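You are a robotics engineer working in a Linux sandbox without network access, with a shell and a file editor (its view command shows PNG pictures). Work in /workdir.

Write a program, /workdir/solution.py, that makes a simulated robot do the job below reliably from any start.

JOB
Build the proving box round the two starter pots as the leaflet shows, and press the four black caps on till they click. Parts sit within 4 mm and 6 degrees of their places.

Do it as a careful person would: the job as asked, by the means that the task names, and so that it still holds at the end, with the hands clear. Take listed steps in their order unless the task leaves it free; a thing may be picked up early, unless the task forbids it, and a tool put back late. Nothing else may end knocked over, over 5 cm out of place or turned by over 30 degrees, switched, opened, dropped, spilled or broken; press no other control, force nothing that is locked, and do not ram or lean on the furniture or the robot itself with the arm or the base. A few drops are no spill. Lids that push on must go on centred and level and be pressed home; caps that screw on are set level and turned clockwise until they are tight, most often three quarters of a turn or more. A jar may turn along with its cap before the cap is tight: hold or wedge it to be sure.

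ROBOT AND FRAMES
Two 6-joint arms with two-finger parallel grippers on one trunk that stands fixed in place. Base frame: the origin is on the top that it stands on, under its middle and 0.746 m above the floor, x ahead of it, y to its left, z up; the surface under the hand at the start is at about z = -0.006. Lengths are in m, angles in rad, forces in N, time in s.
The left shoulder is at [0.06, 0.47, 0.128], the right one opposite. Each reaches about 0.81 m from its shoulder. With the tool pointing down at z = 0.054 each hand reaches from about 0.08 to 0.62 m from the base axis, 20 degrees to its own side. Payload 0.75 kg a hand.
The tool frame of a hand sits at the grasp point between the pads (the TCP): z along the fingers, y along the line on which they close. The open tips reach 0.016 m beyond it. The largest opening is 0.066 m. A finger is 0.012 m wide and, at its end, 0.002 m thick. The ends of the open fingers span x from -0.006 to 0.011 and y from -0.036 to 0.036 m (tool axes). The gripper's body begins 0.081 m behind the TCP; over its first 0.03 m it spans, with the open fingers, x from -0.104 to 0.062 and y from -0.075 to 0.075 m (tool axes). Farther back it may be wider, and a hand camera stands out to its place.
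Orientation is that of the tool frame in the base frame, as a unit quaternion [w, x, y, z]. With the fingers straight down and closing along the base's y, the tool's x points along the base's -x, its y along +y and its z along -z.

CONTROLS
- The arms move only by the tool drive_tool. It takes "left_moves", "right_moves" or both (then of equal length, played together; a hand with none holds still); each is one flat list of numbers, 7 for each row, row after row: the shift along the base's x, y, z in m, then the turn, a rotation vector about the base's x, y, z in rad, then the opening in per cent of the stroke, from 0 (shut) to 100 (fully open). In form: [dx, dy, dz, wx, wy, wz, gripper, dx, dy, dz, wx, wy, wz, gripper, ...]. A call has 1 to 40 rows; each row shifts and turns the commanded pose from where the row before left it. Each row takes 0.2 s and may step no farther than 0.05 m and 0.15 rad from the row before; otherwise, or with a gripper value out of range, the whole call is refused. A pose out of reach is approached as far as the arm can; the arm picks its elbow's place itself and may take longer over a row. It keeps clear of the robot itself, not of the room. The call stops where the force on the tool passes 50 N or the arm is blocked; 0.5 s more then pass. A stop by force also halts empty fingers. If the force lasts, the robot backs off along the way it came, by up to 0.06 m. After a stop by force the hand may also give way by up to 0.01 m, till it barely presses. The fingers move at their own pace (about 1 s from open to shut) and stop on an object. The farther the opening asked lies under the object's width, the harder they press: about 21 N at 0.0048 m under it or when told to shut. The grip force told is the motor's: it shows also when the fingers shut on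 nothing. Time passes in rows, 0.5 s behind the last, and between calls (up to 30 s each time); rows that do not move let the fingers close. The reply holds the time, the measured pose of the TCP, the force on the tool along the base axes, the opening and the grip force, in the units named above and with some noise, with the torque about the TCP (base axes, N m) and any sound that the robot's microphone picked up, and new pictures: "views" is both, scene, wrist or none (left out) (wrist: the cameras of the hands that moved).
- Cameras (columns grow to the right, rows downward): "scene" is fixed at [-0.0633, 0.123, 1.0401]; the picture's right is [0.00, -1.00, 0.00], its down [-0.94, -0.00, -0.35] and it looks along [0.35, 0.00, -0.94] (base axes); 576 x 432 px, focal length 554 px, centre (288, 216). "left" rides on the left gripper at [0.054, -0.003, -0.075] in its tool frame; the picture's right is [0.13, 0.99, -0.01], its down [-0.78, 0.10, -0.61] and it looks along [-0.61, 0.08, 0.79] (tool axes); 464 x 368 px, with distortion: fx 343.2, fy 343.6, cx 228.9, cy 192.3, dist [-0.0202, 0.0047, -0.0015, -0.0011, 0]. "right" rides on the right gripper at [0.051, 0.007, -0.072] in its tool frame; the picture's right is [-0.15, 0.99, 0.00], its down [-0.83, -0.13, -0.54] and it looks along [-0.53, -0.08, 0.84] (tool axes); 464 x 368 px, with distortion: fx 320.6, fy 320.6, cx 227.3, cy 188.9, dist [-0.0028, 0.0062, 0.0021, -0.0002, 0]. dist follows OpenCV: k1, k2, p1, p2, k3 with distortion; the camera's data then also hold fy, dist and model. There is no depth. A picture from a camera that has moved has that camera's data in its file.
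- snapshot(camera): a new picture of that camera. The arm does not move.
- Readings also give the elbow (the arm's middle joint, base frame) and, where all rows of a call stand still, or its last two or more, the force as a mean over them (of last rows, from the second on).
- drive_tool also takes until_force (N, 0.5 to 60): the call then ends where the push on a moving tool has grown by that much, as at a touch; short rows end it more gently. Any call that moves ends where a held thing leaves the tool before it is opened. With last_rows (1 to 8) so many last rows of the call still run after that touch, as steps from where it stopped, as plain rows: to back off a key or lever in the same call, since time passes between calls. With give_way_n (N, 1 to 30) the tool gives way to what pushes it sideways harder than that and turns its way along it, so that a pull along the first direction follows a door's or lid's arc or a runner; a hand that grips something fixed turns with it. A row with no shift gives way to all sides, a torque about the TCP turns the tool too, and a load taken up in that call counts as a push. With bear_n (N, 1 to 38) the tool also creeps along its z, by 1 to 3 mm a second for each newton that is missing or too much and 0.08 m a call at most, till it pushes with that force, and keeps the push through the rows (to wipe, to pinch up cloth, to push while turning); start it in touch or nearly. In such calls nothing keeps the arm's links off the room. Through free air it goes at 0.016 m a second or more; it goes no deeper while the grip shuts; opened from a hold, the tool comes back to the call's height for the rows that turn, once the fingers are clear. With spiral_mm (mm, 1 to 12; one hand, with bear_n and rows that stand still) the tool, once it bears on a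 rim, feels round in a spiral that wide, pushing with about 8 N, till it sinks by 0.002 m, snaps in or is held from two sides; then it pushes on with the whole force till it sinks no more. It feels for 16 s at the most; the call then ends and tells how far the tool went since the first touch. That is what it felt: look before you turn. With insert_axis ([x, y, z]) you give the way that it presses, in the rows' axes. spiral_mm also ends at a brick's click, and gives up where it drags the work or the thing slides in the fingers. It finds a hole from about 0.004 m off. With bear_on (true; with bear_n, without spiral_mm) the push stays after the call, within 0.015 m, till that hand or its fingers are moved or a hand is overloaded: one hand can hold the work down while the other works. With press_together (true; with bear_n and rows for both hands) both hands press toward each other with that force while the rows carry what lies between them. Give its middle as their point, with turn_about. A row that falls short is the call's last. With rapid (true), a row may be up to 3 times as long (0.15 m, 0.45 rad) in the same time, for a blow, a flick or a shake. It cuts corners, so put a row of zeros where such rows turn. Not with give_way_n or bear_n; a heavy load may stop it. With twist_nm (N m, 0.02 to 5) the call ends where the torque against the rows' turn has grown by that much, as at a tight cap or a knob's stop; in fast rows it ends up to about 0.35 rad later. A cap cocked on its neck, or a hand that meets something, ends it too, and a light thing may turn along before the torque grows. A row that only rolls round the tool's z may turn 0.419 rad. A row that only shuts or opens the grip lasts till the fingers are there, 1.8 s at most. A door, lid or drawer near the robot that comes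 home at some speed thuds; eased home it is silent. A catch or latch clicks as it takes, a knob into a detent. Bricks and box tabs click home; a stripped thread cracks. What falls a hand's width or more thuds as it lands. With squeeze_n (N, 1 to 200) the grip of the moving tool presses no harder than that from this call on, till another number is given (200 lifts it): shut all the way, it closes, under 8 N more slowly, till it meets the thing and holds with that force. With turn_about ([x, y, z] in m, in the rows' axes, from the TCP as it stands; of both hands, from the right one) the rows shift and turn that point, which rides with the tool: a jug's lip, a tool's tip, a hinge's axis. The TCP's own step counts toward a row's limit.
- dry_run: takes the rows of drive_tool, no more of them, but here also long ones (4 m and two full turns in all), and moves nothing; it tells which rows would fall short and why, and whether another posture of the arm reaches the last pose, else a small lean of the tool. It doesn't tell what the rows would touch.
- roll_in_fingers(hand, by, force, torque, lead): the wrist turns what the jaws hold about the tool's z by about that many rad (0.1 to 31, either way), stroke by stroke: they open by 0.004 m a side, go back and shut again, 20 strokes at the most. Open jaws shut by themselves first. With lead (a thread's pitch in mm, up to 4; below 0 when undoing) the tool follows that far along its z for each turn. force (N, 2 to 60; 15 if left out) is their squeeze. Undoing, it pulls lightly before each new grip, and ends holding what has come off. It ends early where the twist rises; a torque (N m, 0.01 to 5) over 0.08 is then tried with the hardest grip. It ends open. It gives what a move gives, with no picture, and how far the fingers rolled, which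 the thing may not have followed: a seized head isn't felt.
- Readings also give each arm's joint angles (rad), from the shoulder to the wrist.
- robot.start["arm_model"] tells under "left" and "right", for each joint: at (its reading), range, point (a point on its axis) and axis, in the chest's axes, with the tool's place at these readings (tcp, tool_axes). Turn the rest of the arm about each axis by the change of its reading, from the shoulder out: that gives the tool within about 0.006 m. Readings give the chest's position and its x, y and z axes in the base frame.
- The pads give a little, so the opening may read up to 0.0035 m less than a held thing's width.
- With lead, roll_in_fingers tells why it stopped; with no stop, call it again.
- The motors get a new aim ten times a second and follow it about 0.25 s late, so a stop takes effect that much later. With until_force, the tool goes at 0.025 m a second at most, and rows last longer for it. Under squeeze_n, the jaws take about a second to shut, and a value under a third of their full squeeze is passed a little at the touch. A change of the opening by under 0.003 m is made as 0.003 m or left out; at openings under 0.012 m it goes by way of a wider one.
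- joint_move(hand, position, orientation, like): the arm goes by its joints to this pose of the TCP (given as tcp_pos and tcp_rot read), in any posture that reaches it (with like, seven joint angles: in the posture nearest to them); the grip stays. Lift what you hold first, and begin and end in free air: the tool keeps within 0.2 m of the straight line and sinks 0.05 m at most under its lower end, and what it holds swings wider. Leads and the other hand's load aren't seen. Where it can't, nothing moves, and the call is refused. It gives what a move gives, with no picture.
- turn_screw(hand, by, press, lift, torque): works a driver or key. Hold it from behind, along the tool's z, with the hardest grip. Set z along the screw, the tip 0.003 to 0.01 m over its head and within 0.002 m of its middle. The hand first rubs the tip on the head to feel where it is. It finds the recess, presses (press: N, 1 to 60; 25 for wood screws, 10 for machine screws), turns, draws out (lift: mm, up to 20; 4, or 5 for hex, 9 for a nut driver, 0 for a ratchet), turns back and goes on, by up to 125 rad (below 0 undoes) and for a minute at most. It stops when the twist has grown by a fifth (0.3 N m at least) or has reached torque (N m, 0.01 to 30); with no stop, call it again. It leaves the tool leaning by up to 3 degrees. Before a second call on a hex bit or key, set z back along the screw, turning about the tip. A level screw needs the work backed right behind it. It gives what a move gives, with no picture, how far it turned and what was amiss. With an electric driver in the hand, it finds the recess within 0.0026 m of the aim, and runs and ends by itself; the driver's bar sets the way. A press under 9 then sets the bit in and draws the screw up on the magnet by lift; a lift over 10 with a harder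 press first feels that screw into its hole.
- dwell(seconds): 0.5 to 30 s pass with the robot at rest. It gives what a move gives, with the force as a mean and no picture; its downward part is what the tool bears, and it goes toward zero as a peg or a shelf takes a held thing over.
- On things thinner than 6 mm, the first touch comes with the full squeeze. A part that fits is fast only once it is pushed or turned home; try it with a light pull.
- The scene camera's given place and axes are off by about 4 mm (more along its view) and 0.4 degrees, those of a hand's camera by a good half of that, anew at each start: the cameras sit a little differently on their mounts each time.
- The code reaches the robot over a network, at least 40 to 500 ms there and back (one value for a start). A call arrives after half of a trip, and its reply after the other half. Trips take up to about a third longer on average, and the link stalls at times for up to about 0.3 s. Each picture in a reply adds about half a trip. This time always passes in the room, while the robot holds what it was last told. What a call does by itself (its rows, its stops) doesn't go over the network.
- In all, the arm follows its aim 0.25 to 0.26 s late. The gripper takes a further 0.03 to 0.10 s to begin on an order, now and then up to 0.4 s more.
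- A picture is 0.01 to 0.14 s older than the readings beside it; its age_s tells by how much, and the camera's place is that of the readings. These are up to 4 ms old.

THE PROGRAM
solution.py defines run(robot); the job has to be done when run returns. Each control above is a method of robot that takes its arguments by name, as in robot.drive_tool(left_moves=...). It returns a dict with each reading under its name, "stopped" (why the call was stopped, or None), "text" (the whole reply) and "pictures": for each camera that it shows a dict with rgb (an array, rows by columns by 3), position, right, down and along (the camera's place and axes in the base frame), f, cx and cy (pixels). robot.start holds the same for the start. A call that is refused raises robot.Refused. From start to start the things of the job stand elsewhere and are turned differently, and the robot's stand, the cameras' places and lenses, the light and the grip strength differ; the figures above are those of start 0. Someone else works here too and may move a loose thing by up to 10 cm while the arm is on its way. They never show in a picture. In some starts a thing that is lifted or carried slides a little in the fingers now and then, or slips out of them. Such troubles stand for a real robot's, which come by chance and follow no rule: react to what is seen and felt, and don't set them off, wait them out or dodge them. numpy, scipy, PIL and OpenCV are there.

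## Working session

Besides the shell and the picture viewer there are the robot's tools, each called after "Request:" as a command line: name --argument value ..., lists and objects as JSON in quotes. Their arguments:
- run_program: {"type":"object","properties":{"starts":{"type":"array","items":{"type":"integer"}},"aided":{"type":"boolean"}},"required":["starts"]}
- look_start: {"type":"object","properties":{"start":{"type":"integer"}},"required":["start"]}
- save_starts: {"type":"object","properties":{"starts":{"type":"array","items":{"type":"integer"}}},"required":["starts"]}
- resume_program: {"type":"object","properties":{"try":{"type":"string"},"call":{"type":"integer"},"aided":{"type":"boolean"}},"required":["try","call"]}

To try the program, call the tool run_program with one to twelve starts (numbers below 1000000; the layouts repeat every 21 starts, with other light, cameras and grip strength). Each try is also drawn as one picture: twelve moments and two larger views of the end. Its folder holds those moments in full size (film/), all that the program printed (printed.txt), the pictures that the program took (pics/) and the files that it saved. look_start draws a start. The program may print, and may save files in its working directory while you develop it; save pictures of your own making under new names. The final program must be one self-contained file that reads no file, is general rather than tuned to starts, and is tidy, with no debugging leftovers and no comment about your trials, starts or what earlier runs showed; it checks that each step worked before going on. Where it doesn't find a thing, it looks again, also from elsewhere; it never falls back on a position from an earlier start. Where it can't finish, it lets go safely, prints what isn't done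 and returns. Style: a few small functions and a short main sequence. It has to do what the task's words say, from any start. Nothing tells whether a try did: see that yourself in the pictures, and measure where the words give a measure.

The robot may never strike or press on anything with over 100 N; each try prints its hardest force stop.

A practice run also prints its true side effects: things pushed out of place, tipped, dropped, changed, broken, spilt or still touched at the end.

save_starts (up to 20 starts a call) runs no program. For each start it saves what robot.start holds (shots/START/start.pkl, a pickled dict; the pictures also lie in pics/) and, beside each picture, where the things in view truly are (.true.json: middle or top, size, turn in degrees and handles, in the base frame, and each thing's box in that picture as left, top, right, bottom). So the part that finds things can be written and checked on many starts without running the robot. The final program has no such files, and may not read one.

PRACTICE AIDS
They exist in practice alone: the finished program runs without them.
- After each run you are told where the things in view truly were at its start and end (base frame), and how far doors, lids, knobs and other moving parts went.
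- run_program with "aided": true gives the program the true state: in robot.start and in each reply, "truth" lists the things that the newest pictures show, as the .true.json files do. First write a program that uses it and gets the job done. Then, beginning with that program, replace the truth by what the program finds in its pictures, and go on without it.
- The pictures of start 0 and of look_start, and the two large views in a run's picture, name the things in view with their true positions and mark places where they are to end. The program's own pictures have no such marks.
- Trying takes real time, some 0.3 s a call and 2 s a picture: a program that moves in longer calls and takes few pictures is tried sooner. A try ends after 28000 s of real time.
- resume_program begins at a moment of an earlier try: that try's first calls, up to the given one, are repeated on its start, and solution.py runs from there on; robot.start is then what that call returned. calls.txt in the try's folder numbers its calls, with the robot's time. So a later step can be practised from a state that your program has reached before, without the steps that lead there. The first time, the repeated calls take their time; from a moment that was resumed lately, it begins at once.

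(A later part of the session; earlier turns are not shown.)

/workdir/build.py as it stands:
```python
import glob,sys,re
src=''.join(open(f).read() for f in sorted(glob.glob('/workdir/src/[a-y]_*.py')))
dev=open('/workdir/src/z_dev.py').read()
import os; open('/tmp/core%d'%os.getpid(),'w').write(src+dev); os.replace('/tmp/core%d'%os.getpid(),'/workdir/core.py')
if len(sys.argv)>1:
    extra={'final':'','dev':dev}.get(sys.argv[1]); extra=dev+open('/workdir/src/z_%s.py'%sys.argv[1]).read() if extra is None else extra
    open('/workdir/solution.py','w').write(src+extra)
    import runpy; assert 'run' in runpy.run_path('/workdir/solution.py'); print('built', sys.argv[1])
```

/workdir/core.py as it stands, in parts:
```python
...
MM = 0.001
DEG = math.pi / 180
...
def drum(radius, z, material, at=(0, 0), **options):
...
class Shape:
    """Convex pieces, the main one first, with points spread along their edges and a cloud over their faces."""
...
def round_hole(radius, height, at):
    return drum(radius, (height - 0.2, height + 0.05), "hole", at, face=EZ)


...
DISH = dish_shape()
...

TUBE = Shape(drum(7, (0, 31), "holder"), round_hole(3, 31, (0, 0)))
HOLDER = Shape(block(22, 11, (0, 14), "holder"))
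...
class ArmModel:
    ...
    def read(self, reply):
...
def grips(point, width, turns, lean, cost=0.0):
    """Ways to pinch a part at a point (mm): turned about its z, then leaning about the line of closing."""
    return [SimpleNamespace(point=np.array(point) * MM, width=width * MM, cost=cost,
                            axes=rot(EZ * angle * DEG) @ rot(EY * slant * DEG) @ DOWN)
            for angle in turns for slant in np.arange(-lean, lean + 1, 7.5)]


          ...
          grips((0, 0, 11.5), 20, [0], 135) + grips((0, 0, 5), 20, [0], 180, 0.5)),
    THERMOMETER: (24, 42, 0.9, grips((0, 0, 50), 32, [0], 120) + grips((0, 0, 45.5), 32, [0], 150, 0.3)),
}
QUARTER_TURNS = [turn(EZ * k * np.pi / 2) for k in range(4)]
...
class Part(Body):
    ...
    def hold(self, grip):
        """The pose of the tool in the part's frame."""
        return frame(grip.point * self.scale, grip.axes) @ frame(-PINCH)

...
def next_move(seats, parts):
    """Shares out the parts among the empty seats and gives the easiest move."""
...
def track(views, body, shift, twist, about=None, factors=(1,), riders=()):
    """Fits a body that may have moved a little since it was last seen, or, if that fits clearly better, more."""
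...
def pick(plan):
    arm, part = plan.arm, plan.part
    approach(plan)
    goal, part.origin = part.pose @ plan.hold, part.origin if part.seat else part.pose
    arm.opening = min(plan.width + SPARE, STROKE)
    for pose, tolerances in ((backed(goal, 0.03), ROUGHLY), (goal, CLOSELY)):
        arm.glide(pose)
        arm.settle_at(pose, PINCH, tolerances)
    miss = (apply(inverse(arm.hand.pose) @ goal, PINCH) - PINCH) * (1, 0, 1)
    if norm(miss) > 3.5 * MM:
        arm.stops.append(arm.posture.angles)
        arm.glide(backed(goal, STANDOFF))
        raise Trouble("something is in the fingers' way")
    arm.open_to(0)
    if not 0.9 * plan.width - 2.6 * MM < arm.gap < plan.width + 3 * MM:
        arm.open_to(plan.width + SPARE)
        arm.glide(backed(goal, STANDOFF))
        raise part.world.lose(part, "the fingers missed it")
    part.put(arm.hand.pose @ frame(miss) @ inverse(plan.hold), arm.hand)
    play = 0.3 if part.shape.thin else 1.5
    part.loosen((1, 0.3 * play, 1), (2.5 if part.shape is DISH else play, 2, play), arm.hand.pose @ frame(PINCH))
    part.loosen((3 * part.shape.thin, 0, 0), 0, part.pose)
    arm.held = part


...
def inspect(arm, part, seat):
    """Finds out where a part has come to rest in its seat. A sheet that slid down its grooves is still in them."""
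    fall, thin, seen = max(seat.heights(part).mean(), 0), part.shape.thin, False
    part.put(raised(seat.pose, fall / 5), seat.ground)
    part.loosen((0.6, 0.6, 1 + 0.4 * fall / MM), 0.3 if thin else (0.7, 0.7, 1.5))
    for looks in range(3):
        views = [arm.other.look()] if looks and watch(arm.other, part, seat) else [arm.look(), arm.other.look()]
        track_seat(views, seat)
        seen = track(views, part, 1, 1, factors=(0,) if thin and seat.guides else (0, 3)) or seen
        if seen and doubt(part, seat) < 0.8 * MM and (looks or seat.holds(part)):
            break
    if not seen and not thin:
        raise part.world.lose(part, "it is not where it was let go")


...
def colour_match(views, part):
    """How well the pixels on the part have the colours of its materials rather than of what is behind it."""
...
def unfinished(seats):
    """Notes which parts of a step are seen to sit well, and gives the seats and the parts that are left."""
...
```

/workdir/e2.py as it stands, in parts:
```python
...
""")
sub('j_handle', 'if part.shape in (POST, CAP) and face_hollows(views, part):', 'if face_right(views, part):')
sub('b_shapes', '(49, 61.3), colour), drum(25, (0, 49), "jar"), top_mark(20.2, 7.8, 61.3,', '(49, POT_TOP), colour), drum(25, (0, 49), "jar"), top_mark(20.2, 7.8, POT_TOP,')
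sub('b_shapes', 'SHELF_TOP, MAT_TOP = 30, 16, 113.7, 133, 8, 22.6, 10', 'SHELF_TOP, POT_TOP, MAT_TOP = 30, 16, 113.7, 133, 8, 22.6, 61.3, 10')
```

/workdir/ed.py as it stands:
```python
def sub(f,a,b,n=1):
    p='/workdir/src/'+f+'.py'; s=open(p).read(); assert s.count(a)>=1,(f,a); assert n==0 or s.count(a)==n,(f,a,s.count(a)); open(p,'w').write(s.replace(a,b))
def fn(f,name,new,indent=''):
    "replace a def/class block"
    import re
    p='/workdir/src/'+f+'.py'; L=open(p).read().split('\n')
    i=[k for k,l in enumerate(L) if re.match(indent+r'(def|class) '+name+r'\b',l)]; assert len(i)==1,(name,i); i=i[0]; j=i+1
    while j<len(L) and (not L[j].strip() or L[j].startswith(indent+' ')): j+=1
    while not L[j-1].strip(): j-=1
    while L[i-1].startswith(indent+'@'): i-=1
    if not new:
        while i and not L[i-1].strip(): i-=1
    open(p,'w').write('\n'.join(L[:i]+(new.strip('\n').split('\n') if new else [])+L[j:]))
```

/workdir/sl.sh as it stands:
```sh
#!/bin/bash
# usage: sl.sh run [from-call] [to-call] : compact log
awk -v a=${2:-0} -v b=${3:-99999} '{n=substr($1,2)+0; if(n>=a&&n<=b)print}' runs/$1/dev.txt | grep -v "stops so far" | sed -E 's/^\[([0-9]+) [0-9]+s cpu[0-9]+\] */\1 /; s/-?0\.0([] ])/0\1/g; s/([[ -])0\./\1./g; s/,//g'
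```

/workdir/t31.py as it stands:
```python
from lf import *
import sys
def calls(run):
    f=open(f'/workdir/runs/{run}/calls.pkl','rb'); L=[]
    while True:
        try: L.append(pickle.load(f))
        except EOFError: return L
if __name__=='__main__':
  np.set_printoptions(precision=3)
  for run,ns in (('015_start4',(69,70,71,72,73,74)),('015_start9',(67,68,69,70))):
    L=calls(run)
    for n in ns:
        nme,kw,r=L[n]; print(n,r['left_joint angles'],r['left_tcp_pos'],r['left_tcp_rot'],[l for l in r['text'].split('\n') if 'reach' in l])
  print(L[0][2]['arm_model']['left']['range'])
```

View /tmp/o.png

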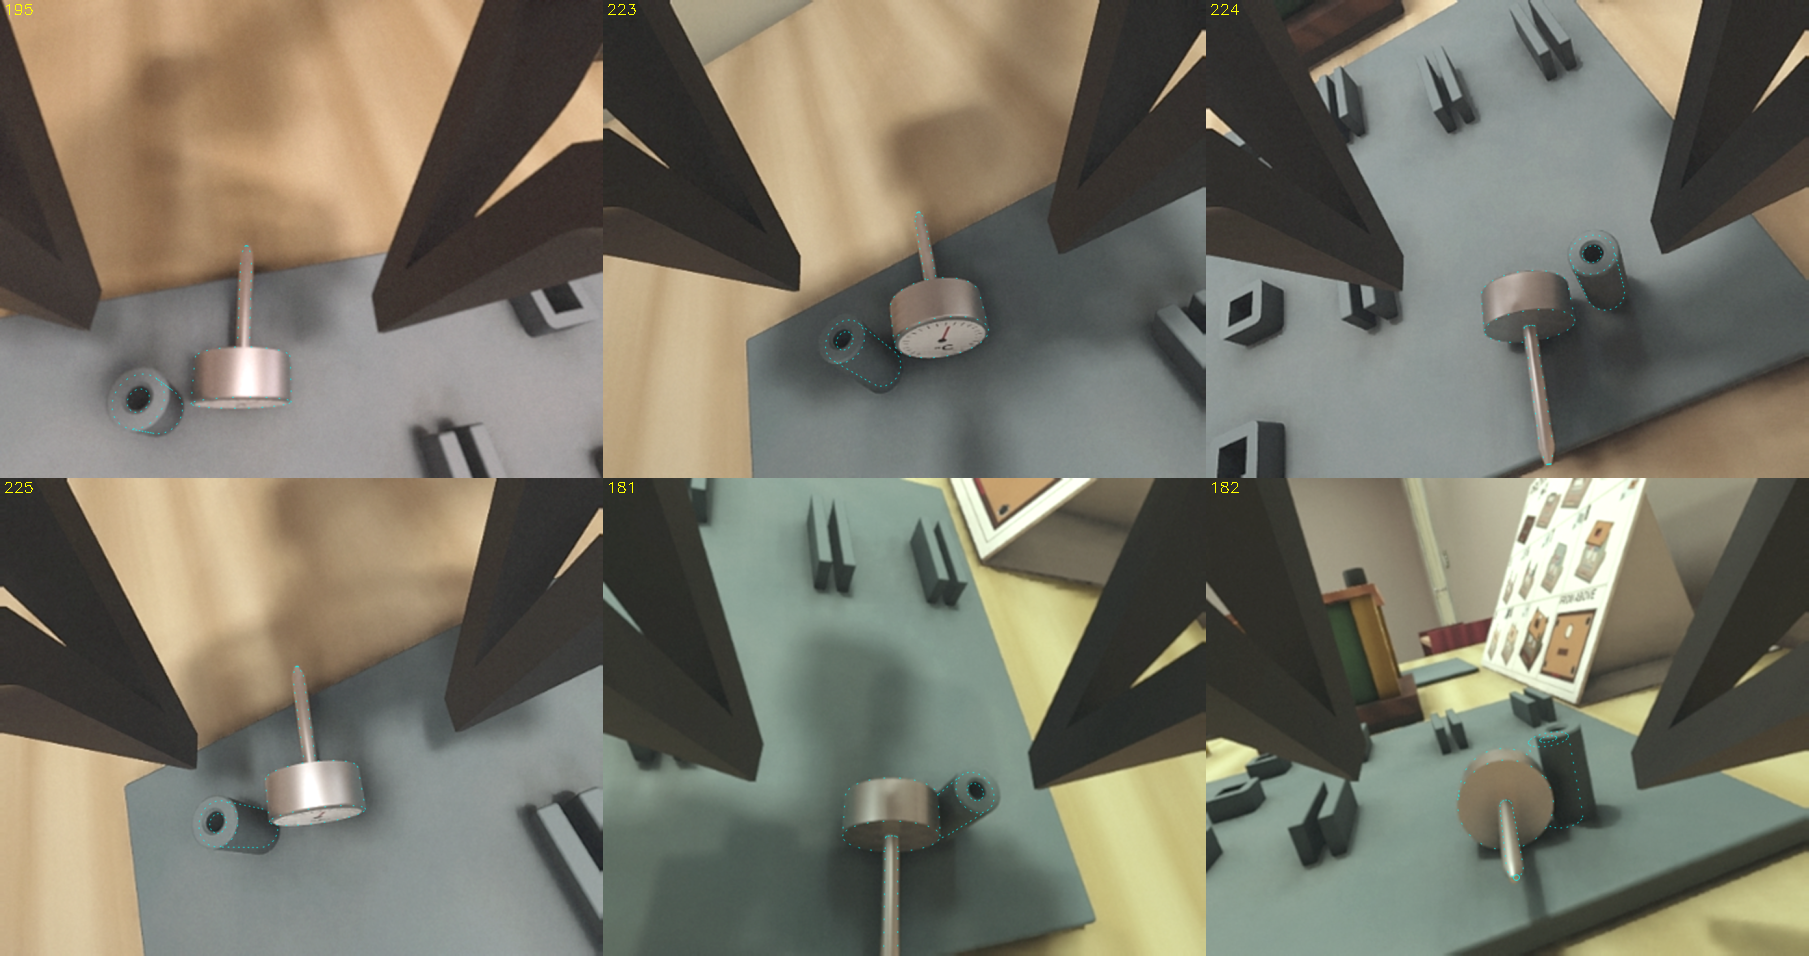

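```bash
cd /workdir && mkdir -p bak/r33 && cp src/*.py bak/r33/ && cat > t85.py <<'E'
from t41 import *
for f in sorted(glob.glob('runs/0[23][0238]_start*/dev.txt')):
    r=f[5:-8]
    if r[:3] not in('020','028','032','033') or (sys.argv[1:] and r not in sys.argv[1:]): continue
    L=open(f).read().split('\n'); k=[i for i,l in enumerate(L) if 'fit#' in l and 'THERMOMETER' in l]
    if not k: continue
    l=[l for l in L[:k[0]] if 'PLAN' in l][-1]; n=int(l[1:].split()[0])
    if not os.path.exists(f'runs/{r}/fits/fill{n}.pkl'): continue
    S,step=lf(r,'fill%d'%n); loose=unfinished(step)[1]
    if not loose: continue
    try: p=next_move(step,loose); out='%s %s %.2f w%.0f lean %.0f'%(p.seat.name,p.arm.name,p.cost,p.width/MM,math.acos(-p.hold[2,2]*.9999)/DEG)
    except Trouble as e: out=str(e)
    print(r,l.split('PLAN')[1][:32],'blocked',sum("fingers' way" in x for x in L[k[0]:]),'->',out,flush=True)
E
cat > e1.py <<'E'
from ed import *
sub('b_shapes','TUBE = Shape(drum(7, (0, 31), "holder"), round_hole(3, 31, (0, 0)))','TUBE = Shape(drum(7, (0, 31), "holder"), drum(3, (1, 30), "hole", sharp=False), round_hole(3, 31, (0, 0)), grain=2)')
sub('h_parts','''grips((0, 0, 45.5), 32, [0], 150, 0.3)),''','''grips((0, 0, 45.5), 32, [0], 150, 0.3)
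                  + [grip for grip in grips((0, 0, 27), 4, [0], 112.5, 1) if grip.axes[2, 2] > -0.01]),''')
sub('j_handle','if not 0.9 * plan.width - 2.6 * MM < arm.gap','if not max(0.9 * plan.width - 2.6 * MM, 0.7 * MM) < arm.gap')
sub('j_handle','''        seen = track(views, part, 1, 1, factors=(0,) if thin and seat.guides else (0, 3)) or seen
''','''        if track(views, part, 1, 1, factors=(0,) if thin and seat.guides else (0, 3)):
            seen = seen or thin or colour_match(views, part) > (0.3 if part.shape is DISH else 0.12)
''')
E
python3 e1.py; time python3 t85.py
```

```text
020_start29  table right 1.55 lean 142 [611. blocked 0 -> table right 2.30 w30 lean 142
020_start31  thermometer right 1.67 lean 60  blocked 0 -> thermometer right 1.67 w34 lean 60
020_start36  table right 0.02 lean 90 [443.5 blocked 0 -> table right 0.05 w31 lean 90
020_start41  thermometer right 1.20 lean 53  blocked 0 -> thermometer right 1.20 w32 lean 53
020_start44  thermometer right 1.04 lean 45  blocked 0 -> thermometer right 1.04 w34 lean 45
020_start48  table right 0.18 lean 105 [437. blocked 0 -> table right 0.21 w30 lean 105
020_start49  thermometer right 1.30 lean 53  blocked 0 -> thermometer right 1.30 w32 lean 53
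020_start60  table right 2.01 lean 127 [494. blocked 0 -> table right 2.01 w31 lean 127
020_start61  thermometer right 1.49 lean 60  blocked 0 -> thermometer right 1.49 w30 lean 60
020_start63  thermometer right 1.38 lean 53  blocked 0 -> thermometer right 1.38 w33 lean 53
028_start30  table right 0.13 lean 90 [450.2 blocked 0 -> table right 0.13 w33 lean 90
028_start32  table left 1.56 lean 127 [113.6 blocked 0 -> table right 1.28 w31 lean 142
028_start33  thermometer right 1.30 lean 45  blocked 0 -> thermometer right 1.30 w31 lean 45
028_start34  thermometer right 1.89 lean 53  blocked 0 -> thermometer right 1.89 w32 lean 53
028_start35  thermometer right 2.42 lean 60  blocked 0 -> thermometer right 2.42 w33 lean 60
028_start46  thermometer right 1.59 lean 60  blocked 0 -> thermometer right 1.59 w33 lean 60
028_start58  thermometer right 1.21 lean 53  blocked 0 -> thermometer right 1.21 w31 lean 53
028_start64  thermometer right 1.64 lean 60  blocked 0 -> thermometer right 1.57 w33 lean 53
028_start66  table right 1.41 lean 142 [319. blocked 0 -> table right 1.43 w30 lean 142
028_start68  table right 2.00 lean 135 [409. blocked 0 -> table right 1.06 w4 lean 90
032_start104  table right 1.13 lean 142 [378. blocked 0 -> table right 1.33 w32 lean 127
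032_start146  thermometer right 0.85 lean 45  blocked 0 -> thermometer right 0.85 w32 lean 45
032_start62  thermometer right 1.22 lean 53  blocked 0 -> thermometer right 1.22 w32 lean 53
Still running in the background as job /tmp/bash_jobs.1000/1f4c3f10d34d (pid 18418).
```

```bash
cd /workdir && tail -9 /tmp/bash_jobs.1000/1f4c3f10d34d/stdout; cat /tmp/bash_jobs.1000/1f4c3f10d34d/stderr; sed -i "s/^CASES = .*/CASES = [('033_start110', 790), ('033_start131', 699), ('033_start89', 729), ('033_start125', 69)]/; s/persist(6, fill/persist(9, fill/" res.cfg; python3 build.py res
```

```text
032_start62  thermometer right 1.22 lean 53  blocked 0 -> thermometer right 1.22 w32 lean 53
032_start83  thermometer right 0.78 lean 45  blocked 0 -> thermometer right 0.78 w32 lean 45
032_start92  table right 1.60 lean 142 [615. blocked 0 -> table right 1.60 w30 lean 142
032_start95  thermometer right 1.82 lean 60  blocked 0 -> thermometer right 1.82 w31 lean 60
033_start110  table right 1.25 lean 83 [411.9 blocked 3 -> table right 1.01 w4 lean 90
033_start125  table right 1.37 lean 142 [378. blocked 0 -> table right 1.51 w32 lean 127
033_start131  table right 0.98 lean 90 [416.7 blocked 1 -> table right 1.02 w4 lean 90
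033_start167  thermometer right 0.77 lean 45  blocked 0 -> thermometer right 0.77 w32 lean 45
033_start89  table right 1.33 lean 97 [412.2 blocked 1 -> table right 1.01 w4 lean 90

real	14m29.801s
user	14m22.775s
sys	0m0.323s
built res
```

Request:
resume_program --try "033_start125" --call 69

```text
start 125: the program ran to its end; ended at 364 s after 42 calls; force stops 0; side effects: none; picture: runs/034_start125/film.png
truly, at the start (base frame, m): proving box base middle [0.372, 0.116, 0.011], turned -97.0 degrees; water dish middle [0.309, 0.481, 0.012], turned 55.0 degrees; pot shelf middle [0.404, 0.461, 0.029], turned -97.0 degrees; rye starter pot middle [0.288, 0.328, 0.035], turned -97.0 degrees; wheat starter pot middle [0.512, 0.215, 0.029], turned 155.0 degrees; corner post middle [0.305, -0.059, 0.071], turned -97.0 degrees; corner post middle [0.296, -0.127, 0.071], turned -7.0 degrees; corner post middle [0.288, -0.195, 0.071], turned -97.0 degrees; corner post middle [0.28, -0.262, 0.071], turned 77.0 degrees; window pane middle [0.426, -0.129, 0.052], turned -97.0 degrees; end panel middle [0.366, -0.086, 0.052], turned -97.0 degrees; window pane middle [0.486, -0.136, 0.052], turned -97.0 degrees; end panel middle [0.35, -0.21, 0.052], turned -97.0 degrees; proving box lid middle [0.514, 0.386, 0.021], turned 83.0 degrees; dial thermometer middle [0.379, -0.269, 0.032], turned -87.0 degrees; post cap middle [0.238, -0.051, 0.012], turned -97.0 degrees
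truly, at the end (base frame, m): proving box base middle [0.372, 0.116, 0.011], turned -97.0 degrees; water dish middle [0.372, 0.116, 0.032], turned -96.0 degrees; pot shelf middle [0.404, 0.461, 0.029], turned -97.0 degrees; rye starter pot middle [0.288, 0.328, 0.035], turned -97.0 degrees; wheat starter pot middle [0.512, 0.215, 0.029], turned 155.0 degrees; corner post middle [0.305, -0.059, 0.071], turned -97.0 degrees; corner post middle [0.296, -0.127, 0.071], turned -7.0 degrees; corner post middle [0.288, -0.195, 0.071], turned -97.0 degrees; window pane middle [0.426, -0.129, 0.052], turned -97.0 degrees; end panel middle [0.366, -0.086, 0.052], turned -97.0 degrees; window pane middle [0.486, -0.136, 0.052], turned -97.0 degrees; end panel middle [0.35, -0.21, 0.052], turned -97.0 degrees; proving box lid middle [0.514, 0.386, 0.021], turned 83.0 degrees; post cap middle [0.238, -0.051, 0.012], turned -97.0 degrees; post cap middle [0.23, -0.119, 0.012], turned -97.0 degrees; post cap middle [0.162, -0.246, 0.002], turned -141.0 degrees
A step has to be repeated: the fingers missed it.
```

Request:
resume_program --try "033_start131" --call 699

```text
start 131: the program ran to its end; ended at 1834 s after 52 calls; force stops 0; side effects: none; picture: runs/035_start131/film.png
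truly, at the start (base frame, m): proving box base middle [0.349, 0.179, 0.01], turned -92.0 degrees; water dish middle [0.252, 0.551, 0.011], turned 89.0 degrees; pot shelf middle [0.351, 0.524, 0.028], turned -92.0 degrees; rye starter pot middle [0.253, 0.383, 0.034], turned -92.0 degrees; wheat starter pot middle [0.346, 0.38, 0.034], turned -92.0 degrees; corner post middle [0.298, -0.003, 0.069], turned -92.0 degrees; corner post middle [0.295, -0.071, 0.069], turned -2.0 degrees; corner post middle [0.293, -0.138, 0.069], turned -92.0 degrees; corner post middle [0.313, -0.188, 0.069], turned -172.0 degrees; window pane middle [0.423, -0.061, 0.051], turned -92.0 degrees; end panel middle [0.36, -0.024, 0.051], turned -92.0 degrees; window pane middle [0.483, -0.063, 0.051], turned -92.0 degrees; end panel middle [0.356, -0.148, 0.051], turned -92.0 degrees; proving box lid middle [0.462, 0.46, 0.02], turned -97.0 degrees; dial thermometer middle [0.421, -0.225, 0.019], turned 167.0 degrees; post cap middle [0.231, -0.001, 0.011], turned -92.0 degrees
truly, at the end (base frame, m): proving box base middle [0.349, 0.179, 0.01], turned -92.0 degrees; corner post middle [0.302, 0.265, 0.073], turned -93.0 degrees; corner post middle [0.296, 0.096, 0.073], turned -2.0 degrees; window pane middle [0.299, 0.181, 0.071], turned -92.0 degrees; proving box lid middle [0.349, 0.179, 0.137], turned -92.0 degrees; dial thermometer middle [0.378, 0.178, 0.114], turned -175.0 degrees; post cap middle [0.302, 0.265, 0.137], turned -62.0 degrees; post cap middle [0.401, 0.262, 0.137], turned -69.0 degrees; post cap middle [0.395, 0.093, 0.137], turned 24.0 degrees; post cap middle [0.296, 0.096, 0.137], turned -75.0 degrees; furniture polish can middle [0.145, 0.222, 0.101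], turned -162.0 degrees; proving box leaflet middle [0.633, 0.169, 0.125], turned -92.0 degrees; pane board middle [0.354, -0.106, 0.015], turned -92.0 degrees; lid board middle [0.374, 0.463, -0.002], turned -92.0 degrees
```

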